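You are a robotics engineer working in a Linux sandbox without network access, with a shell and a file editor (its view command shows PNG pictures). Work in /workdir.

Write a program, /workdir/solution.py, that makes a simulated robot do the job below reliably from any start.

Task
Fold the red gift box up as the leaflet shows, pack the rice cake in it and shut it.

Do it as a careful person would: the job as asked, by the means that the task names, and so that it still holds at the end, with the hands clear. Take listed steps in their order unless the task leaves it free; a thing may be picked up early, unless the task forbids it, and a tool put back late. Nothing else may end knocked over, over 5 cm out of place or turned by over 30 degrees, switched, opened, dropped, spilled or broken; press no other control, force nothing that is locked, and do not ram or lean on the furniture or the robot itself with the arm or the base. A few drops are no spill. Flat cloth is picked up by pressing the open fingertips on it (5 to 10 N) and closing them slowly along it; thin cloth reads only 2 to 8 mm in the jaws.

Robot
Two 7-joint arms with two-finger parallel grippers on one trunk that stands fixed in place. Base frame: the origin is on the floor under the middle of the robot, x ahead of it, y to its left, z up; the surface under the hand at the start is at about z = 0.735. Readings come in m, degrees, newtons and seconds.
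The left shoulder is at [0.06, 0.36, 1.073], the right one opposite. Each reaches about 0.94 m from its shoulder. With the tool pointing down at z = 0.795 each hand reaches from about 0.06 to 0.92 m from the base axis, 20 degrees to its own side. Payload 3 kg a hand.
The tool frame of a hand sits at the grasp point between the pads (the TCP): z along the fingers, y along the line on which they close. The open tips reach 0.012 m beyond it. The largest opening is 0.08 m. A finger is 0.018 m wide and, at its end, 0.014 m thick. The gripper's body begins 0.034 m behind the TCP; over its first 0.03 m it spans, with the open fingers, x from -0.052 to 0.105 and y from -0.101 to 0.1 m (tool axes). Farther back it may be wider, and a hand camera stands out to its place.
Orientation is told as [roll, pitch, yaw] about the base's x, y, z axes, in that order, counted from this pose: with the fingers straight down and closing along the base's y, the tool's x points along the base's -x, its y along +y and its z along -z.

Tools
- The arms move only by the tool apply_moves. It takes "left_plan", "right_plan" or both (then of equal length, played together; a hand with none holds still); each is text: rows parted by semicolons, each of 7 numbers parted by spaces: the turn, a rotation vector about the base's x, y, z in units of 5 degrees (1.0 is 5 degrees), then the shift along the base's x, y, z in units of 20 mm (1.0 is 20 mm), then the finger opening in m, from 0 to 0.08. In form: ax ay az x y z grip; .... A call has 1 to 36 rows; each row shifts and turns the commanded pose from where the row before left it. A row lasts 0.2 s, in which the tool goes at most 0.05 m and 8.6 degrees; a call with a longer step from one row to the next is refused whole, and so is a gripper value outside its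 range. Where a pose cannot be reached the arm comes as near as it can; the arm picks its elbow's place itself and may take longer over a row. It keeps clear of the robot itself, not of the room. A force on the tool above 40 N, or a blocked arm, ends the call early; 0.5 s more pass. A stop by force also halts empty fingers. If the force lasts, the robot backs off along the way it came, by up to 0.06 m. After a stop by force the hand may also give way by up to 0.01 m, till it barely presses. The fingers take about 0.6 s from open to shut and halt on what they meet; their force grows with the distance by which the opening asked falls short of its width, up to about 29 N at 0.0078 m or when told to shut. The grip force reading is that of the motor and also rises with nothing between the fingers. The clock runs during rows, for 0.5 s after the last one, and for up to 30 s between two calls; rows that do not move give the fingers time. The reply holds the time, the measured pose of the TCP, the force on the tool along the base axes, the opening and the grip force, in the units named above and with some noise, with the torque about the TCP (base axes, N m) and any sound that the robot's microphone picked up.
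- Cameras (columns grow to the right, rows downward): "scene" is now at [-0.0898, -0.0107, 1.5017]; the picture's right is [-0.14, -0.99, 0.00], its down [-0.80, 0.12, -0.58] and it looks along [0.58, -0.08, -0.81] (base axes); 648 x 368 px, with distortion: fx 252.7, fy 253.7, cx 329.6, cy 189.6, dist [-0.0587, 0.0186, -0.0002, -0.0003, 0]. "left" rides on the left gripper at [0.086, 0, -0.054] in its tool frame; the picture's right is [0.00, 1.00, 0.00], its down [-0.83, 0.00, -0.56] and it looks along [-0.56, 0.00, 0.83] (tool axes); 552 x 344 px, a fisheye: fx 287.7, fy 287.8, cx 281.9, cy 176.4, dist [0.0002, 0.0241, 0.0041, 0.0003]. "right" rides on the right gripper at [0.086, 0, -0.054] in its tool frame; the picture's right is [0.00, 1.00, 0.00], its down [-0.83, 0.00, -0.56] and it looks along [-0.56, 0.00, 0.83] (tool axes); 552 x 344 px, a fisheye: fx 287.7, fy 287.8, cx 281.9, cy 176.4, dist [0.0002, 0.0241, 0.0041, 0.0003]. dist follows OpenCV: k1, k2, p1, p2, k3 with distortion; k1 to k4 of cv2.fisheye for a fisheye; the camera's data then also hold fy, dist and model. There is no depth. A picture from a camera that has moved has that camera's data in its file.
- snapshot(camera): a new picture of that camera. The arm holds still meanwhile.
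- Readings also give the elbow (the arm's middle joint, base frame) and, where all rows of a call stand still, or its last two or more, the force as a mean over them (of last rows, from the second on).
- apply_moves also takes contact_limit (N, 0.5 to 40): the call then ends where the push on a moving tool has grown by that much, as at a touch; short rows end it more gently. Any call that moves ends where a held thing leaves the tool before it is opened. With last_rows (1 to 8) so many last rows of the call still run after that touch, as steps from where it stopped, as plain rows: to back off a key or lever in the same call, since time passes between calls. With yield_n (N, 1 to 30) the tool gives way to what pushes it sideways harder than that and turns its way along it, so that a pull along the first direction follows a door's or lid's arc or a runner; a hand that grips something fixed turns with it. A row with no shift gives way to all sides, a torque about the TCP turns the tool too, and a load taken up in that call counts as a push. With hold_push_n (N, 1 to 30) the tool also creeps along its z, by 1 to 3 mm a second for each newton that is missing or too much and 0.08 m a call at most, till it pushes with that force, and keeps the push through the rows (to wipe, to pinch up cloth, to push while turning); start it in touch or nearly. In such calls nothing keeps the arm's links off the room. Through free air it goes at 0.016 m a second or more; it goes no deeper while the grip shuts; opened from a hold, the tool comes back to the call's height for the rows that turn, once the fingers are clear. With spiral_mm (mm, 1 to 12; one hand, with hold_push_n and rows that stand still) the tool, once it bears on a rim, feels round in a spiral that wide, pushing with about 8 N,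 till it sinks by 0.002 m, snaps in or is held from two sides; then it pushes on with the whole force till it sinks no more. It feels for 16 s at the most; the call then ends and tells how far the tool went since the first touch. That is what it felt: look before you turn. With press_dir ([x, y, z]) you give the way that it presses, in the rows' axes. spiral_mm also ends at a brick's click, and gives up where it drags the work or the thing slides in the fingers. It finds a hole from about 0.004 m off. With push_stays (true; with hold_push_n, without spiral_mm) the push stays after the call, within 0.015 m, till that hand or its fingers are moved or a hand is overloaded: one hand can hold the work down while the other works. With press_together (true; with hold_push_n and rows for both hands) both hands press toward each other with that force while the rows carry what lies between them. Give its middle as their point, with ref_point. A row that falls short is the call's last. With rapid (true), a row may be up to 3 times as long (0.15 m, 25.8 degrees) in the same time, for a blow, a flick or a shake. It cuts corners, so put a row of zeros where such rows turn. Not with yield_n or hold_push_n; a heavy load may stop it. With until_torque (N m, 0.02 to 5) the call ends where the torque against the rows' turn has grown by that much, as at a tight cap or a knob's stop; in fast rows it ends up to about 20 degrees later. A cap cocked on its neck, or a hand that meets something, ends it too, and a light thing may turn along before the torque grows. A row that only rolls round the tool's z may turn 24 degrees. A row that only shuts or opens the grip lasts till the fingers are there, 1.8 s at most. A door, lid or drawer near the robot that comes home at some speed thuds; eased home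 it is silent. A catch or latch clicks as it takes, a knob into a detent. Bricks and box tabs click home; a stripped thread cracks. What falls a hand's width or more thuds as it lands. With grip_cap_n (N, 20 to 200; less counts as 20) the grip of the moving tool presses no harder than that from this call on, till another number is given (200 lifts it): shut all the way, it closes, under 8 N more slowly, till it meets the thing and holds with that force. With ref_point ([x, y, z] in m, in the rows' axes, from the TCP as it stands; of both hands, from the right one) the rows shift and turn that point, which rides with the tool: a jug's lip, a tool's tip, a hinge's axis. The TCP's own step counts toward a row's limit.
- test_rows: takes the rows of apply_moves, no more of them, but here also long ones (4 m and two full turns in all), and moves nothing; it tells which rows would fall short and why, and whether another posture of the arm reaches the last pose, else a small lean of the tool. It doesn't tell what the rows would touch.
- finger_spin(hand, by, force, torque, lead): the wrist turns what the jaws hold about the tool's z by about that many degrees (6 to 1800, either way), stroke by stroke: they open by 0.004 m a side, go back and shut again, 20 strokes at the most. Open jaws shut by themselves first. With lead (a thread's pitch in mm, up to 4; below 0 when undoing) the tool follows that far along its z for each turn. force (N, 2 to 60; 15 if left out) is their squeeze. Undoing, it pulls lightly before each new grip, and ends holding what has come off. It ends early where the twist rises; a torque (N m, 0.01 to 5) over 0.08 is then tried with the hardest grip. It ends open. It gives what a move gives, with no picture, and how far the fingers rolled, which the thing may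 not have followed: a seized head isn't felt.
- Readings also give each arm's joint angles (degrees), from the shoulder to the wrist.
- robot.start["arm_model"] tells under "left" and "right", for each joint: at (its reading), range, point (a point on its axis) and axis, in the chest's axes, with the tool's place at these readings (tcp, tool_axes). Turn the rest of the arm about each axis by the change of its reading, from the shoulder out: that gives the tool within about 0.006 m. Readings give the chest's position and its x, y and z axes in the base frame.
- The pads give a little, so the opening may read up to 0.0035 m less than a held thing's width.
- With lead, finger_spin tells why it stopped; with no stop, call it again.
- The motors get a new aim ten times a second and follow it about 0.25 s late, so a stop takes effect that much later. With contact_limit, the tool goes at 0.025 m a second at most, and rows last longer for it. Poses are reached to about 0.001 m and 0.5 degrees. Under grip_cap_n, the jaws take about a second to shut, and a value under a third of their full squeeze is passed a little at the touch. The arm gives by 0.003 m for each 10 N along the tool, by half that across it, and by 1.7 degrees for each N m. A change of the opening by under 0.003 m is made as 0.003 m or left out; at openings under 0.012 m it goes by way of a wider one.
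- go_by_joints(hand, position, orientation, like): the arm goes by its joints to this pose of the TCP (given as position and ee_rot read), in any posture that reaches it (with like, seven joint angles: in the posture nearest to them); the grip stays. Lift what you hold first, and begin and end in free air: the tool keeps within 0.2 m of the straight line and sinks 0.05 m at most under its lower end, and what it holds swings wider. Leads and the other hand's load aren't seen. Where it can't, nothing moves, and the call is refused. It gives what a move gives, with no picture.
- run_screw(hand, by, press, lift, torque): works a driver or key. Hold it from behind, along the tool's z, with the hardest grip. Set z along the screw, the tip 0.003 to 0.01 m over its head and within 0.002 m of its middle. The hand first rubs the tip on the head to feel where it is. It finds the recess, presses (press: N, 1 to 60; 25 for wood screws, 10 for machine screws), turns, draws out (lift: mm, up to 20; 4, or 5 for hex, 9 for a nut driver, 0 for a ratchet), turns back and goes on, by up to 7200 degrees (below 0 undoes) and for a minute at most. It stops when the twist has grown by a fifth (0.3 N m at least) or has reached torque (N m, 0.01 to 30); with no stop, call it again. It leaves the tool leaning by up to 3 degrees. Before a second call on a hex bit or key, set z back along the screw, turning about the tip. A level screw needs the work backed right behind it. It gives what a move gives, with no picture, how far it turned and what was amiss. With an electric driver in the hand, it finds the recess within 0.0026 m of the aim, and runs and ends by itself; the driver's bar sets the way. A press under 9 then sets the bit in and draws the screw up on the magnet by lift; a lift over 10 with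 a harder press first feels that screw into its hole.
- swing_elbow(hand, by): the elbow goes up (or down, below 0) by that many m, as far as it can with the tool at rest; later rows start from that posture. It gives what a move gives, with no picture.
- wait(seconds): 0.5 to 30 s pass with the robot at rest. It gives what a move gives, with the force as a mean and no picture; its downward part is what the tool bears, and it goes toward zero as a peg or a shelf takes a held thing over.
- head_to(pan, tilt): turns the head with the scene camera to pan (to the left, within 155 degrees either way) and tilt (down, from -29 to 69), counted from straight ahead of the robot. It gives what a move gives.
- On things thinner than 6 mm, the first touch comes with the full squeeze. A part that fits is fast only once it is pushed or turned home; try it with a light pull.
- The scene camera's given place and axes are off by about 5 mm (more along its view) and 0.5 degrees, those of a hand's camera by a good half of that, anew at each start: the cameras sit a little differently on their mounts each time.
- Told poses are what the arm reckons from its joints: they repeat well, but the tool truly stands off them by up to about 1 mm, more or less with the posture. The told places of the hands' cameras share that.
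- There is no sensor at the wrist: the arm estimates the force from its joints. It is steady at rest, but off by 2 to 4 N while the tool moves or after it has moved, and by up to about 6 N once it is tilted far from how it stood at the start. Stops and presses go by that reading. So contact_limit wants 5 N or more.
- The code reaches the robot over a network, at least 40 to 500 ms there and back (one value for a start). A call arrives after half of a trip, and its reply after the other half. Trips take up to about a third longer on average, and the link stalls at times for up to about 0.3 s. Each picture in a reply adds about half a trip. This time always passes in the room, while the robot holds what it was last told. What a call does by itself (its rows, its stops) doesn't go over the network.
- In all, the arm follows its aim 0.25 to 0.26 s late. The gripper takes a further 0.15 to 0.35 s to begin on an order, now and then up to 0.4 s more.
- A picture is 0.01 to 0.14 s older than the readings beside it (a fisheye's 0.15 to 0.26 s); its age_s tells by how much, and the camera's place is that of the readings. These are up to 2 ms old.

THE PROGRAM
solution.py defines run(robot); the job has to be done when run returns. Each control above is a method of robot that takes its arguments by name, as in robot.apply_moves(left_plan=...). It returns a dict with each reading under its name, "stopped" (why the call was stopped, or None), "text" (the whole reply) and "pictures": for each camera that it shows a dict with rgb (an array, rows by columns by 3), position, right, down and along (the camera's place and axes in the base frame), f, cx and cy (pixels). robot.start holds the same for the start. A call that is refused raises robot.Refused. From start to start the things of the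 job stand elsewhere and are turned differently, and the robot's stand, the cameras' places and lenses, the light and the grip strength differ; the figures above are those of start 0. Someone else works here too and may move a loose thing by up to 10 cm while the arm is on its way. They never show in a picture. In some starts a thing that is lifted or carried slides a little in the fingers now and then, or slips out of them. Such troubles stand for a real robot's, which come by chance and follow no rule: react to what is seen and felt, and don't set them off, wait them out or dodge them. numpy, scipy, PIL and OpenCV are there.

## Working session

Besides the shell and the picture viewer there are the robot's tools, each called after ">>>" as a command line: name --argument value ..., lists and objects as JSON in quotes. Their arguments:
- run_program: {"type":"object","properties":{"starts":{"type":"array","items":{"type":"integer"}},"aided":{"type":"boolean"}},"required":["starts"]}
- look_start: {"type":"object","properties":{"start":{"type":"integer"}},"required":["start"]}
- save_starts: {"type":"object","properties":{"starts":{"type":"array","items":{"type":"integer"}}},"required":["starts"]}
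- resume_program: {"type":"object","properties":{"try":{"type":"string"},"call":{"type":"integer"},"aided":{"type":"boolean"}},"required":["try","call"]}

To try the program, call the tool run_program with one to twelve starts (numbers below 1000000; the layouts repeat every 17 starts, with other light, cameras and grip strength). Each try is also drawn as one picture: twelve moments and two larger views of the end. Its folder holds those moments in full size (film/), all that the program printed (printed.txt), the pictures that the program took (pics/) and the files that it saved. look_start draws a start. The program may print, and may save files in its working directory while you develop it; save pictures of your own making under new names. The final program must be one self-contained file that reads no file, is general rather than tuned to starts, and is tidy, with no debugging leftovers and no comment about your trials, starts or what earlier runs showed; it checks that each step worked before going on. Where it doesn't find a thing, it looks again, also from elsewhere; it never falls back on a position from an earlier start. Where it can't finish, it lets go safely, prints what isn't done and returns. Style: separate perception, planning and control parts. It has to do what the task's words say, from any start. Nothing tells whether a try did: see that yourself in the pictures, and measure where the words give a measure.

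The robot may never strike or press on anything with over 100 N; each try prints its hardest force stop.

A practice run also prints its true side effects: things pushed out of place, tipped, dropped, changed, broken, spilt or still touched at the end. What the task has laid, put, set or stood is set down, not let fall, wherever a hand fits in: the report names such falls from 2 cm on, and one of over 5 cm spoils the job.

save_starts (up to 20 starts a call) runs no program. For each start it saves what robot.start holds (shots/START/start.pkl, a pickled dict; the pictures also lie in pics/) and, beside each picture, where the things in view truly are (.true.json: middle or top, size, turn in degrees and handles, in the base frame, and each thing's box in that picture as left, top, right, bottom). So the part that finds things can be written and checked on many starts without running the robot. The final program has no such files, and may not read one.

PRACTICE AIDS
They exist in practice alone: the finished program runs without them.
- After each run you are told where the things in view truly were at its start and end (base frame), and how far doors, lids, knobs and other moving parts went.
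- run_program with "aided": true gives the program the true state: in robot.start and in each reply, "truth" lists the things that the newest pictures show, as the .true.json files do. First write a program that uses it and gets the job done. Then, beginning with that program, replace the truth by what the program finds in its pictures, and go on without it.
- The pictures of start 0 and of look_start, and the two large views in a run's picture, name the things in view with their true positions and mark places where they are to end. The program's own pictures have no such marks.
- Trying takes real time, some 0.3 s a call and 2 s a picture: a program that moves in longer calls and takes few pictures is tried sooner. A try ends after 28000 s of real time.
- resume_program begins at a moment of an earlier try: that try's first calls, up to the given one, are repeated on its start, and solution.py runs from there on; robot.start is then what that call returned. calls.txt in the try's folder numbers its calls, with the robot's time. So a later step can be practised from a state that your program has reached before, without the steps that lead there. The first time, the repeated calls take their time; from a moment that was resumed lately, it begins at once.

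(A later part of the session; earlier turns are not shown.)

```bash
cd /workdir && cat src/a_control.py && cat src/c_plan.py
```

```text
"""Fold the gift box as its leaflet shows, pack the rice cake and shut the lid.

Lengths are in mm and angles in degrees unless they go to the robot. Work is planned in the box
frame: origin on the board under the middle of the box floor, u toward the lid, v to the left, z up.
"""
from collections import namedtuple

import cv2
import numpy as np
from scipy import ndimage, optimize
from scipy.spatial.transform import Rotation

HANDS = ("left", "right")
FINGERS_DOWN = np.diag([-1.0, 1.0, -1.0])
TIP = 12.2  # how far the fingertips reach beyond the TCP

Pose = namedtuple("Pose", "point axes gap")


class Trouble(Exception):
    """A step did not go as planned."""


def turn(axis, angle):
    return Rotation.from_euler(axis, angle, degrees=True).as_matrix()


def cos_sin(angle):
    return np.cos(np.radians(angle)), np.sin(np.radians(angle))


def angle_between(axes, other):
    return np.degrees(np.arccos(np.clip((np.trace(axes @ other.T) - 1) / 2, -1, 1)))


class Frame:
    """A level frame on the board. Mirrored, it swaps left and right, hands included."""

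    def __init__(self, origin, yaw, side=1):
        self.origin, self.yaw, self.side = np.array(origin, float), yaw, side
        self.flip = np.diag([1.0, side, 1.0])
        self.axes = turn("z", yaw) @ self.flip

    def mirrored(self, side=-1):
        return Frame(self.origin, self.yaw, self.side * side)

    def moved(self, u=0.0, v=0.0, z=0.0, yaw=0.0):
        return Frame(self.to_base((u, v, z)), self.yaw + self.side * yaw, self.side)

    def to_base(self, points):
        return np.asarray(points, float) @ self.axes.T + self.origin

    def from_base(self, points):
        return (np.asarray(points, float) - self.origin) @ self.axes

    def hand(self, name):
        return name if self.side > 0 else HANDS[name == "left"]

    def pose_to_base(self, pose):
        return Pose(self.to_base(pose.point), self.axes @ pose.axes @ self.flip, pose.gap)

    def pose_from_base(self, pose):
        return Pose(self.from_base(pose.point), self.axes.T @ pose.axes @ self.flip, pose.gap)


# ---------------------------------------------------------------------------------------------
# Control
# ---------------------------------------------------------------------------------------------

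FAST, BRISK, FOLD, SLOW = 45, 22, 10, 4  # mm a row
ROW_TURN, CALL_ROWS = 8.3, 36


def beat(step=FAST, rows=1, **ways):
    """One stretch that both hands play together; each way is a pose or a list of poses."""
    return step, rows, {hand: [way] if isinstance(way, Pose) else list(way) for hand, way in ways.items()}


def blend(start, end, share):
    swing = Rotation.from_matrix(end.axes @ start.axes.T).as_rotvec()
    return Pose(start.point + share * (end.point - start.point),
                Rotation.from_rotvec(share * swing).as_matrix() @ start.axes, end.gap)


def rows_along(way, step):
    """How many rows it takes to reach each pose of a way from its first."""
    legs = [max(np.linalg.norm(b.point - a.point) / step, angle_between(a.axes, b.axes) / ROW_TURN, 1e-6)
            for a, b in zip(way, way[1:])]
    return np.concatenate([[0], np.cumsum(legs)])


def sample(way, marks, count):
    poses = []
    for mark in np.linspace(0, marks[-1], count + 1)[1:]:
        leg = min(np.searchsorted(marks, mark - 1e-9), len(way) - 1)
        poses.append(blend(way[leg - 1], way[leg], (mark - marks[leg - 1]) / (marks[leg] - marks[leg - 1])))
    return poses


def row_text(start, end):
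    swing = Rotation.from_matrix(end.axes @ start.axes.T).as_rotvec(degrees=True)
    numbers = [*swing / 5, *(end.point - start.point) / 20, end.gap / 1000]
    return " ".join(f"{number:.5f}" for number in numbers)


class Arms:
    """Plays planned beats on the robot and keeps track of where both hands were sent."""

    def __init__(self, robot):
        self.robot, self.reply = robot, robot.start
        self.aim = {hand: self.measured(hand) for hand in HANDS}

    def measured(self, hand):
        axes = Rotation.from_euler("xyz", self.reply[hand + "_ee_rot"], degrees=True).as_matrix() @ FINGERS_DOWN
        gap = float(np.clip(self.reply[hand + "_finger_gap"] * 1000, 0, 80))
        return Pose(np.array(self.reply[hand + "_position"]) * 1000, axes, gap)

    def aimed(self, frame, hand):
        return frame.pose_from_base(self.aim[frame.hand(hand)])

    def felt(self, frame, hand):
        return frame.pose_from_base(self.measured(frame.hand(hand)))

    def tracks(self, frame, beats):
        """The pose of each hand after every row, beginning with the present one."""
        tracks = {hand: [self.aim[hand]] for hand in HANDS}
        for step, least, ways in beats:
            ways = {frame.hand(hand): [tracks[frame.hand(hand)][-1]] + [frame.pose_to_base(pose) for pose in way]
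                    for hand, way in ways.items()}
            marks = {hand: rows_along(way, step) for hand, way in ways.items()}
            count = max([least] + [int(np.ceil(mark[-1] - 0.01)) for mark in marks.values()])
            for hand, track in tracks.items():
                track += sample(ways[hand], marks[hand], count) if hand in ways else [track[-1]] * count
        return tracks

    def play(self, frame, beats, **options):
        tracks = self.tracks(frame, beats)
        for first in range(0, len(tracks["left"]) - 1, CALL_ROWS):
            parts = {hand: track[first:first + CALL_ROWS + 1] for hand, track in tracks.items()}
            moving = [hand for hand, part in parts.items() if part[-1] is not part[0]] or HANDS
            plans = {hand + "_plan": ";".join(map(row_text, parts[hand], parts[hand][1:])) for hand in moving}
            self.reply = self.robot.apply_moves(**plans, **options)
            self.aim = {hand: part[-1] for hand, part in parts.items()}
            if self.reply["stopped"] or "out of reach" in self.reply["text"]:
                self.aim = {hand: self.measured(hand)._replace(gap=self.aim[hand].gap) for hand in HANDS}
                raise Trouble(self.reply["stopped"] or "a hand fell short")


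# ---------------------------------------------------------------------------------------------
# Planning
# ---------------------------------------------------------------------------------------------

CARD = 2.8
HALF_WIDTH, HALF_LENGTH, WALL = 46.5, 98.3, 59.0
FRONT, BACK = (-HALF_WIDTH, CARD / 2), (HALF_WIDTH, CARD / 2)  # (u, z) of the two long creases


def attitude(yaw=0.0, back=0.0, side=0.0):
    """Tool axes. At yaw 0 the jaws close along v with the camera in front; the wrist leans to +u by back, to +v by side."""
    return turn("y", back) @ turn("x", -side) @ turn("z", yaw) @ FINGERS_DOWN


def put(spot, point, axes, gap):
    """The pose that brings a spot of the tool to a point."""
    return Pose(np.asarray(point, float) - axes @ np.asarray(spot, float), axes, gap)


def pad(finger, point, axes, gap):
    """The end of the pad of the finger on the tool's +y (1) or -y (-1) side is at the point."""
    return put((0, finger * gap / 2, TIP), point, axes, gap)


def tips(point, axes, gap):
    """The fingertips stand on the point, with their lowest corner at its height."""
    corners = np.array([(x, y, z) for x, z in ((-9, 8.5), (-5.5, TIP), (5.5, TIP), (9, 8.5))
                        for y in (-gap / 2 - 13, gap / 2 + 13)])
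    pose = put((0, 0, TIP), point, axes, gap)
    return shifted(pose, z=point[2] - (corners @ axes[2] + pose.point[2]).min())


def shifted(pose, u=0.0, v=0.0, z=0.0):
    return pose._replace(point=pose.point + (u, v, z))


def drawn_back(pose, distance):
    return pose._replace(point=pose.point - distance * pose.axes[:, 2])


def at_height(pose, z):
    return shifted(pose, z=z - pose.point[2])


def about(crease, radius, elevation, v):
    """A point at that radius from a long crease; elevation counts from +u."""
    c, s = cos_sin(elevation)
    return np.array([crease[0] + radius * c, v, crease[1] + radius * s])


def steps(start, end, size=12):
    return np.linspace(start, end, int(np.ceil(abs(end - start) / size)) + 1)


def slide_forward(distance):
    """Both hands push the far edges of the lid wings."""
    def pushers(u, z):
        return dict(left=tips((u, 110, z), attitude(-90, back=-12), 4), right=tips((u, -110, z), attitude(90, back=-12), 4))
    touch = 197
    return [beat(**pushers(touch + 6, 60)), beat(BRISK, **pushers(touch + 6, 8)), beat(SLOW, **pushers(touch + 6, -0.6)),
            beat(7, **pushers(touch - distance, -0.6)), beat(BRISK, **pushers(touch - distance + 4, 20))]


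def swung(pose, pivot, axis, angle):
    """The pose after a turn about a line through the pivot."""
    swing = turn(axis, angle)
    return Pose(swing @ (pose.point - pivot) + pivot, swing @ pose.axes, pose.gap)


def wall_grip(angle, v, gap=0, reach=40):
    """Jaws astride the front wall, which stands at that angle from flat."""
    return Pose(about(FRONT, reach, 180 - angle, v), attitude(-90, back=angle - 90), gap)


def front_scoop(u, z, back=-26):
    return pad(-1, (u, 18, z), attitude(-90, back=back), 24)


def floor_holder(u, z):
    return tips((u, -95, z), attitude(back=30), 76)


def scoop_arc(crease, radius, end):
    start = [front_scoop(-104, -3), front_scoop(-100, 0, -28), front_scoop(-97, 5, -32)]
    return start, [front_scoop(*about(crease, radius, 180 - a, 0)[::2], back=-32) for a in steps(600 / radius, end)]


def ease_back_crease(now):
    """With the back wall held down, lifting the front edge off the board's step leaves the lid standing clear of the board."""
    start, arc = scoop_arc(BACK, 142, 52)
    down = [shifted(pose, u=-3) for pose in arc[::-1]] + [front_scoop(-110, -3)]
    return [beat(left=at_height(now["left"], 70), right=[at_height(now["right"], 60), tips((120, -130, 50), attitude(45, back=15), 76)]),
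            beat(left=front_scoop(-112, 40), right=floor_holder(70, 30)),
            beat(BRISK, left=front_scoop(-112, 6), right=floor_holder(70, 6)),
            beat(SLOW, left=front_scoop(-112, -3), right=floor_holder(70, -2)),
            beat(SLOW, left=start), beat(BRISK, left=arc), beat(BRISK, left=down),
            beat(BRISK, right=[floor_holder(70, 22), floor_holder(12, 22), floor_holder(12, 6)]), beat(SLOW, right=floor_holder(12, -4.5))]


def fold_front_wall():
    start, arc = scoop_arc(FRONT, 50, 132)
    return [beat(SLOW, left=start), beat(FOLD, left=arc), beat(rows=2),
            beat(BRISK, left=arc[::-1][:7] + [front_scoop(-90, 66, -32)])]


def fold_back_wall():
    def holder(z):
        return tips((-4, 166, z), attitude(-90, side=24), 46)

    def pusher(radius, elevation):
        return put((9, 0, TIP), about(BACK, radius, elevation, 20), attitude(back=18), 76)
    arc = [pusher(196, 9)] + [pusher(182, a) for a in steps(20, 140)]
    return [beat(left=[shifted(holder(90), u=-60, v=-30), holder(40)]), beat(BRISK, left=holder(6)), beat(SLOW, left=holder(-2)),
            beat(right=[floor_holder(12, 30), shifted(pusher(208, 22), u=-90, v=-60, z=40), shifted(pusher(208, 22), z=25)]),
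            beat(BRISK, right=pusher(208, 9)),
            beat(FOLD, right=arc[:2]), beat(30, right=arc[2:]), beat(rows=2),
            beat(right=arc[::-1][:6] + [pusher(228, 72)])]


def take_front_wall(now, angle, v):
    grip = wall_grip(angle, v, 30, reach=32)
    return [beat(left=[at_height(now["left"], 100), drawn_back(grip, 70)], right=tips((60, -220, 200), attitude(), 76)),
            beat(BRISK, left=grip), beat(left=grip._replace(gap=0))]


def ear_point(end, wall, fold, along, up):
    """A point of the right ear of the front (-1) or back (1) wall: along from its hinge, up from the wall's foot."""
    (cw, sw), (cf, sf) = cos_sin(wall), cos_sin(fold)
    return np.array([end * (HALF_WIDTH + up * cw - along * sf * sw), -95 - along * cf, CARD / 2 + up * sw + along * sf * cw])


def fold_ear(end, wall, slant):
    """The pad of the outer finger meets the ear's free edge aslant and sweeps it round."""
    def pusher(fold, along):
        return pad(-1, ear_point(end, wall, fold, along, np.interp(fold, (0, 90), (32, 24))) - (0, 0, 9), attitude(end * slant), 40)
    c, s = cos_sin(slant)
    start = shifted(pusher(0, 40), u=end * 12 * s, v=-12 * c)
    arc = [pusher(fold, np.interp(fold, (20, 70), (40, 30))) for fold in steps(0, 120, 15)]
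    return [beat(right=at_height(start, 95)), beat(BRISK, right=start), beat(FOLD, right=arc), beat(),
            beat(BRISK, right=arc[::-1][:5] + [shifted(arc[3], u=end * 4, v=-4)]), beat(right=at_height(arc[3], 95))]


def carry(now, u, v, yaw):
    return [beat(BRISK, left=shifted(swung(now["left"], np.zeros(3), "z", yaw), u, v))]


def beside(radius, elevation, inward=0.0, z=CARD / 2):
    """A point at that radius from a line along the right side; elevation counts from outward."""
    c, s = cos_sin(elevation)
    return np.array([0, -HALF_LENGTH + inward - radius * c, z + radius * s])


def raise_side(now):
    """The left hand tips the box, so that the right one gets a pad under the side flap and folds it up."""
    def scoop(point):
        return pad(-1, point, attitude(side=-27), 44)
    tipped = swung(now["left"], np.array([0, 224, 0]), "x", -4)
    arc = [scoop(beside(np.interp(a, (20, 90), (112, 100)), a)) for a in steps(16, 104)]
    return [beat(right=[at_height(now["right"], 100), scoop((0, -240, 70))]), beat(BRISK, left=tipped, right=scoop((0, -238, 12))),
            beat(FOLD, right=scoop((0, -217, 14))), beat(FOLD, left=now["left"], right=arc[0]), beat(BRISK, right=arc), beat(),
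            beat(BRISK, right=arc[::-1][:5] + [scoop(beside(135, 45))])]


def roll_side(now, wall):
    """The back of the inner finger rolls the flap over the ears; then the jaws press the double wall shut."""
    def pusher(point, side):
        return put((0, 26 + 13, TIP), point, attitude(side=side), 52)

    def jaws(inward, z, side, gap):
        return put((0, 0, TIP), beside(0, 0, inward, z), attitude(side=side), gap)
    upright = swung(now["left"], about(FRONT, 0, 0, 0), "y", 87 - wall)
    rise = [pusher(beside(104, a), -15) for a in steps(38, 88)]
    over = [pusher(beside(np.interp(a, (90, 180), (44, 52)), a, 3.4, 62), -15) for a in steps(100, 180, 20)]
    return [beat(right=[shifted(rise[0], v=-25, z=50), shifted(rise[0], v=-15)]), beat(BRISK, right=rise),
            beat(left=upright), beat(FOLD, right=over),
            beat(FOLD, right=[jaws(17, 38, -10, 52), jaws(14, 22, 0, 52)]), beat(FOLD, right=jaws(3.4, 21, 0, 24), rows=3),
            beat(right=jaws(3.4, 21, 0, 8.5)), beat(3, right=jaws(3.4, 13, 0, 8.5)), beat(), beat(right=jaws(3.4, 22, 0, 8.5))]
```

```bash
cd /workdir && cat dev/p2.py && cat dev/o1.py
```

```text
def let_go_front(now):
    L=now['left']._replace(gap=30)
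    return [beat(left=L), beat(left=[drawn_back(L,50), tips((-20,230,170),attitude(-45),40)])]
def lid_grip(wall, gap):
    return Pose(about(BACK, 129, wall, 80), attitude(90, back=90 - wall, side=50), gap)
def take_lid(now, wall):
    g=lid_grip(wall,50)
    return [beat(left=[at_height(now['left'],190),drawn_back(g,70)]),beat(BRISK,left=g),beat(left=g._replace(gap=0))]
def swing_lid(now, angle):
    return [beat(FOLD,left=[swung(now['left'],about(BACK,0,0,0),'y',-a) for a in steps(0,angle)[1:]])]
def raise_side2(now, pivot, tilt):
    def scoop(point):
        return pad(-1, point, attitude(side=-27), 44)
    tipped = swung(now["left"], np.array([0, pivot, 0]), "x", -tilt)
    arc = [scoop(beside(np.interp(a, (20, 90), (112, 100)), a)) for a in steps(16, 104)]
    return [beat(right=[at_height(now["right"], 100), scoop((0, -240, 70))]), beat(BRISK, left=tipped, right=scoop((0, -238, 12))),
            beat(FOLD, right=scoop((0, -217, 14))), beat(FOLD, left=now["left"], right=arc[0]), beat(BRISK, right=arc), beat(),
            beat(BRISK, right=arc[::-1][:5] + [scoop(beside(135, 45))])]
def palm(u,v,z,lean):
    return put((-20,0,-34),(u,v,z),attitude(90,side=-lean),0)
def bar(now):
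    return [beat(right=[at_height(now['right'],130),palm(-108,-232,110,25)]),beat(BRISK,right=palm(-108,-228,62,25)),
      beat(BRISK,right=[palm(-108,-180,66,25),palm(-108,-135,85,25),palm(-108,-100,96,22)]),
      beat(FOLD,right=[palm(-108,-82,92,20)]),
      beat(FOLD,right=[palm(-62,-80,90,20)]),
      beat(FOLD,right=[palm(-69,-68,72,8)]),
      beat(SLOW,right=[palm(-71,-62,60,0)]),beat()]
def let_go_lid(now):
    L=now['left']._replace(gap=40)
    return [beat(left=L), beat(left=[drawn_back(L,70)])]
ROLL=np.array([-12,0,0])
def roll2():
    def pusher(point, side):
        return put((0, 26 + 13, TIP), point+ROLL, attitude(side=side), 52)
    def jaws(inward, z, side, gap):
        return put((0, 0, TIP), beside(0, 0, inward, z)+ROLL, attitude(side=side), gap)
    rise = [pusher(beside(104, a), -15) for a in steps(26, 88)]
    over = [pusher(beside(np.interp(a, (90, 180), (44, 52)), a, 3.4, 62), -15) for a in steps(100, 180, 20)]
    return [beat(right=[shifted(rise[0], v=-35, z=90), shifted(rise[0], v=-30)]), beat(BRISK, right=rise),
            beat(FOLD, right=over),
            beat(FOLD, right=[jaws(17, 38, -10, 52), jaws(14, 22, 0, 52)]), beat(FOLD, right=jaws(3.4, 21, 0, 24), rows=3),
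            beat(right=jaws(3.4, 21, 0, 8.5)), beat(3, right=jaws(3.4, 13, 0, 8.5)), beat(), beat(right=jaws(3.4, 17, 0, 8.5))]
def lift_bar(now):
    return [beat(FOLD,right=shifted(now['right'],u=-6)),beat(BRISK,right=[palm(-80,-90,100,10),palm(-100,-170,130,10)])]
def leave(now):
    R=now['right']._replace(gap=30)
    return [beat(right=R),beat(right=at_height(R,120))]
def bar(now,z,drag,lean):
    return [beat(right=[at_height(now['right'],130),palm(-108,-232,110,25)]),beat(BRISK,right=palm(-108,-228,62,25)),
      beat(BRISK,right=[palm(-108,-180,66,25),palm(-108,-135,85,25),palm(-108,-100,96,22)]),
      beat(FOLD,right=[palm(-108,-82,92,20)]),
      beat(FOLD,right=[palm(-62,-80,90,20)]),
      beat(FOLD,right=[palm(-69,-72,72,8)]),
      beat(SLOW,right=[palm(-71,-68,62,lean),palm(-71,-68+drag,z,lean)]),beat()]
def rail(front,v,z,gap,pitch,lean):
    pose=pad(-1,(0,v,z),attitude(90,back=-pitch,side=lean),gap)
    return shifted(pose,u=front-(pose.point+pose.axes@(0,gap/2,TIP))[0])
def rail_roll(now):
    rise=[rail(-88,*(beside(r,a)[1:]-(9,0)),76,np.interp(a,(26,80),(12,30)),-15) for r,a in zip(np.linspace(104,96,7),np.linspace(24,88,7))]
    return [beat(right=[at_height(now['right'],130),shifted(rise[0],v=-35,z=70),shifted(rise[0],v=-25)]),beat(BRISK,right=rise),
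      beat(FOLD,right=[rail(-88,-92,92,76,30,-15),rail(-88,-84,83,76,30,-15)]),
      beat(FOLD,right=rail(-50,-84,83,76,30,-15)),
      beat(FOLD,right=[rail(-50,-68,76,76,30,-15),rail(-50,-55,63,76,30,-10)]),
      beat(FOLD,right=[rail(-50,-53,50,58,25,-5),rail(-50,-53,36,40,20,0),rail(-50,-56,26,24,15,4)],rows=5),
      beat(FOLD,right=[rail(-50,-70,23,14,10,4)],rows=2),
      beat(SLOW,right=[rail(-50,-77,22,14,10,4)]),
      beat(SLOW,right=[rail(-50,-77,16,14,10,4)]),
      beat(2,right=[rail(-50,-83,15,14,10,4)]),beat()]
def pinch_rail():
    return [beat(right=rail(-51,-80,20,6,6,0)),beat(right=rail(-51,-80,20,6,6,0)._replace(gap=0))]
def roller(u,v,z,gap,tilt,yaw=-90):
    return pad(1,(u,v,z),turn('z',yaw)@attitude(side=-tilt),gap)
def astride(front,v,z,gap,tilt):
    return roller(front+gap*cos_sin(tilt)[0],v,z,gap,tilt)
def rail_roll(now):
    rise=[astride(-88,*(beside(r,a)[1:]-(9,0)),76,30) for r,a in zip(np.linspace(122,96,7),np.linspace(28,88,7))]
    return [beat(right=[at_height(now['right'],130),shifted(rise[0],v=-25,z=70),shifted(rise[0],v=-15)]),beat(BRISK,right=rise),
      beat(FOLD,right=[astride(-88,-92,90,76,30),astride(-88,-84,81,76,30)]),
      beat(FOLD,right=astride(-47,-84,81,76,30)),
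      beat(FOLD,right=[astride(-47,-68,75,76,30),astride(-48,-55,63,76,30)]),
      beat(FOLD,right=[astride(-49,-53,50,58,26),astride(-50,-54,36,42,22)],rows=4),
      beat(right=[roller(-12,-55,35,70,12,-75),roller(-15,-58,32,70,6,-40)]),
      beat(right=[roller(-15,-60,28,56,0,0)])]
def latch(u):
    def jaws(z, gap):
        return put((0, 0, TIP), (u,-94.9,z), attitude(), gap)
    return [beat(FOLD, right=jaws(21, 24), rows=3),
            beat(right=jaws(21, 8.5)), beat(3, right=jaws(13, 8.5)), beat(), beat(right=jaws(17, 8.5))]
def take_front2(now,angle,v):
    grip = wall_grip(angle, v, 30, reach=32)
    return [beat(left=[at_height(now["left"], 110), drawn_back(grip, 60)]), beat(BRISK, left=grip), beat(left=grip._replace(gap=0))]
def roll3(u):
    def pusher(point, side):
        return put((0, 26 + 13, TIP), point+(u,0,0), attitude(side=side), 52)
    def jaws(inward, z, side, gap):
        return put((0, 0, TIP), beside(0, 0, inward, z)+(u,0,0), attitude(side=side), gap)
    rise = [pusher(beside(104, a), -15) for a in steps(26, 88)]
    over = [pusher(beside(np.interp(a, (90, 180), (44, 52)), a, 3.4, 62), -15) for a in steps(100, 180, 20)]
    return [beat(right=[shifted(rise[0], v=-35, z=90), shifted(rise[0], v=-30)]), beat(BRISK, right=rise),
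            beat(FOLD, right=over),
            beat(FOLD, right=[jaws(17, 38, -10, 52), jaws(14, 22, 0, 52)])]
def palm(u,v,z,lean,back=0):
    return put((-20,0,-34),(u,v,z),attitude(90,side=-lean,back=back),0)
def bar(now):
    return [beat(right=[at_height(now['right'],130),palm(-108,-232,110,12)]),beat(BRISK,right=palm(-108,-228,62,12)),
      beat(BRISK,right=[palm(-108,-180,70,12),palm(-108,-135,85,12),palm(-108,-100,92,12)]),
      beat(FOLD,right=[palm(-108,-84,90,12)]),
      beat(FOLD,right=[palm(-62,-82,89,12)]),
      beat(FOLD,right=[palm(-69,-72,72,6)]),
      beat(SLOW,right=[palm(-71,-68,62,0),palm(-71,-64,56,0)]),beat()]
exec(open('/workdir/dev/off.py').read())
exec(open('/workdir/dev/p2.py').read())
t=T(int(sys.argv[1]))
V=((0,25),(-90,12))
t.load('sides2'); t.do(swing_lid,30,side=-1); t.loc()
t.do(bar,side=-1,each=True); t.loc()
t.do(let_go_lid,side=-1)
t.do(roll3,-15,each=True); t.do(latch,-15); t.do(leave)
t.do(take_lid,82,side=-1); t.do(lift_bar,side=-1); t.loc()
t.do(roll3,-15,side=-1,each=True); t.do(latch,-15,side=-1); t.do(leave,side=-1); t.save('body')
```

```bash
cd /workdir && cat dev/off.py && cat dev/real.py && cat dev/build.py && cat dev/r1.py
```

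```text
import sys,time,pickle,os; sys.path.insert(0,'/workdir/dev')
from model import Model,LONG
import numpy as np
np.set_printoptions(precision=0,suppress=True,linewidth=200)
for f in sorted(os.listdir('/workdir/src')):
    if f.endswith('.py'): exec(compile(open('/workdir/src/'+f).read(),f,'exec'))
SH={'red gift box '+v:k for k,v in LONG.items()}
def truth_frame(reply):
    b=[t for t in reply['truth'] if t['name']=='red gift box'][0]
    return Frame((b['centre'][0]*1000,b['centre'][1]*1000,744),b['yaw']+90)
def angles(reply): return {SH[t['name']]:t['now'] for t in reply['truth'] if t['name'] in SH}
class T:
    def __init__(s,start,verbose=True,**kw):
        s.r=Model(start,**kw); s.a=Arms(s.r); s.f0=s.f=truth_frame(s.a.reply); s.pics=[]; s.verbose=verbose; s.start=start; s.flags={}
        am=s.r.apply_moves
        def w(**k):
            r=am(**k)
            for k,v in s.r.log.items(): s.acc[k]=(min if k[0]=='!' and 'reach' not in k else max)(s.acc.get(k,v),v)
            return r
        s.r.apply_moves=w; s.acc={}
    def now(s,f): return {h:s.a.aimed(f,h) for h in HANDS}
    def loc(s): s.f=truth_frame(s.a.reply)
    def do(s,plan,*args,side=1,film=None,views=((90,8),(35,35)),each=False,**kw):
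        f=s.f.mirrored(side); beats=plan(s.now(f),*args) if 'now' in plan.__code__.co_varnames[:1] else plan(*args)
        for i,bs in enumerate([[b] for b in beats] if each else [beats]):
            s.acc={}; s.r.film=bool(film); s.r.frames=[]; err=''
            try: s.a.play(f,bs,**kw)
            except Trouble as e: err=' TROUBLE '+str(e)
            g=truth_frame(s.a.reply); A=angles(s.a.reply)
            s.flags[plan.__name__+str(side)]=' '.join('%s=%.0f'%kv for kv in sorted(s.acc.items()) if kv[0][0]=='!')+err
            if s.verbose: print('%s%s t=%.0f d%s y%.1f t%d | %s | %s%s'%(plan.__name__,'.%d'%i if each else '',s.a.reply['time_s'],s.f.from_base(g.origin)[:2],g.yaw-s.f.yaw,s.a.reply['truth'][0]['tilt'],' '.join('%s=%.0f'%kv for kv in A.items() if abs(kv[1])>2.5),' '.join('%s=%.0f'%kv for kv in sorted(s.acc.items()) if kv[1]>0.3 or kv[0][0]=='!'),err))
            if film:
                F=s.r.frames
                for k in (np.linspace(0,len(F)-1,film+1)[1:] if isinstance(film,int) else [min(k,len(F)-1) for k in film]):
                    im=np.vstack([s.r.view(F[int(k)],*v,W=330,H=260,scale=750) for v in views]); cv2.putText(im,'%s %d'%(plan.__name__[:12],k),(2,12),0,0.45,(0,0,0)); s.pics.append(im)
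    def sheet(s,n=5,name='a'):
        P=s.pics+[s.pics[0]*0]*(-len(s.pics)%n); cv2.imwrite('/workdir/dev/%s.png'%name,np.vstack([np.hstack(P[i:i+n]) for i in range(0,len(P),n)])); s.pics=[]
    def save(s,n): pickle.dump((s.r.state(),s.a.aim,s.a.reply,s.f.origin,s.f.yaw),open('/tmp/st_%s_%d.pkl'%(n,s.start),'wb'))
    def load(s,n):
        st,s.a.aim,s.a.reply,o,y=pickle.load(open('/tmp/st_%s_%d.pkl'%(n,s.start),'rb')); s.r.restore(st); s.f=Frame(o,y)

# ---- development driver ----
import json
np.set_printoptions(precision=0,suppress=True,linewidth=200)
LONG={'F':'front wall','B':'back wall','Lid':'lid','T':'tuck flap'}
for n,w in (('l','left'),('r','right')):
    LONG.update({n+'fe':w+' front ear',n+'be':w+' back ear',n+'w':w+' lid wing',n+'o':w+' outer wall',n+'t':w+' wall top',n+'i':w+' inner wall'})
SH={'red gift box '+v:k for k,v in LONG.items()}
class Spy:
    def __init__(s,robot):
        s.robot=robot; s.start=robot.start; s.Refused=robot.Refused; s.n=RESUME['n'] if RESUME else 0; s.things={}; s.notes=[]; s.see(robot.start); s.last=robot.start
    def see(s,r):
        for t in r.get('truth',[]): s.things[t['name']]=t
    def __getattr__(s,name):
        def call(**k):
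            r=getattr(s.robot,name)(**k); s.n+=1; s.see(r); s.last=r
            for l in r['text'].split('\n'):
                key=l.split(':')[0]
                if not(key.startswith(('left_','right_','chest','head','time_s','stopped','stops so')) or 'allow a turn' in key): s.notes.append(l[:230])
            open('log.jsonl','a').write(json.dumps({'n':s.n,'call':name,**{k:v for k,v in r.items() if k not in('pictures','arm_model')}},default=lambda a:a.tolist())+'\n')
            return r
        return call
    def frame(s):
        b=s.things['red gift box']; return Frame((b['centre'][0]*1000,b['centre'][1]*1000,744),b['yaw']+90)
    def line(s,f):
        g=s.frame(); A={SH[k]:t['now'] for k,t in s.things.items() if k in SH}
        return 'd%s y%.0f t%d | %s'%(f.from_base(g.origin)[:2],g.yaw-f.yaw,s.things['red gift box']['tilt'],' '.join('%s=%.0f'%(k,A[k]) for k in LONG if abs(A.get(k,0))>2.5))
class T:
    def __init__(s,robot):
        s.r=Spy(robot); s.a=Arms(s.r)
        if RESUME:
            s.f=Frame(*RESUME['f']); s.f0=Frame(*RESUME['f0']); s.a.aim={h:Pose(np.array(p),np.array(R),g) for h,(p,R,g) in RESUME['aim'].items()}
        else: s.f0=s.f=s.r.frame()
    def now(s,f): return {h:s.a.aimed(f,h) for h in HANDS}
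    def loc(s): s.f=s.r.frame(); s.keep()
    def keep(s):
        open('state.jsonl','a').write(json.dumps({'n':s.r.n,'f':[s.f.origin,s.f.yaw],'f0':[s.f0.origin,s.f0.yaw],'aim':s.a.aim},default=lambda a:a.tolist())+'\n')
    def save(s,n): pass
    def sheet(s,*a): pass
    def snap(s,*cams):
        for c in cams or ('scene','left','right'): s.r.snapshot(camera=c)
        s.keep()
    def do(s,plan,*args,side=1,film=None,views=None,each=False,**kw):
        f=s.f.mirrored(side); beats=plan(s.now(f),*args) if 'now' in plan.__code__.co_varnames[:1] else plan(*args)
        cuts=list(range(len(beats)+1)) if each is True else [0,*(each or []),len(beats)]
        for i,j in zip(cuts,cuts[1:]):
            err=''; s.r.notes=[]
            try: s.a.play(f,beats[i:j],**kw)
            except Trouble as e: err=' TROUBLE '+str(e)[:200]
            R=s.a.reply
            print('%d %s.%d t=%.0f %s | %s %s%s'%(s.r.n,plan.__name__,j-1,R['time_s'],s.r.line(s.f),' '.join('%s%s g%.0f'%(h[0],np.array(R[h+'_force'])@s.f.axes,R[h+'_finger_gap']*1000) for h in HANDS),' '.join(s.r.notes),err)); s.keep()
            if err and 'held thing' not in err: s.snap(); raise SystemExit
def run(robot):
    try: script(T(robot))
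    except SystemExit: pass
"""build.py exp.py [run call]: solution.py = src + driver + experiment"""
import sys,os,json
s=''.join(open('/workdir/src/'+f).read() for f in sorted(os.listdir('/workdir/src')) if f.endswith('.py'))
if len(sys.argv)>1:
    R=None
    if len(sys.argv)>2: R=[r for r in map(json.loads,open(sys.argv[2]+'/state.jsonl')) if r['n']==int(sys.argv[3])][-1]
    s+='\nRESUME=%r\n'%R+open('/workdir/dev/real.py').read()+open(sys.argv[1]).read()
compile(s,'s','exec'); open('/workdir/solution.py','w').write(s)
def script(t):
    t.do(slide_forward,40); t.loc()
    t.do(ease_back_crease,each=[5,6,7]); t.do(fold_front_wall,each=[3]); t.loc(); t.snap(); t.do(fold_back_wall,each=[5,6,8]); t.loc(); t.snap()
    t.do(take_front_wall,62,70); t.loc(); t.snap(); t.do(carry,45,0,0); t.loc()
    t.do(fold_ear,1,62,45,each=[4]); t.snap('right'); t.do(fold_ear,-1,62,35,each=[4]); t.snap()
    t.do(raise_side,each=[3,6]); t.snap()
    t.do(roll_side,62,each=[3,4,5,8]); t.snap()
```

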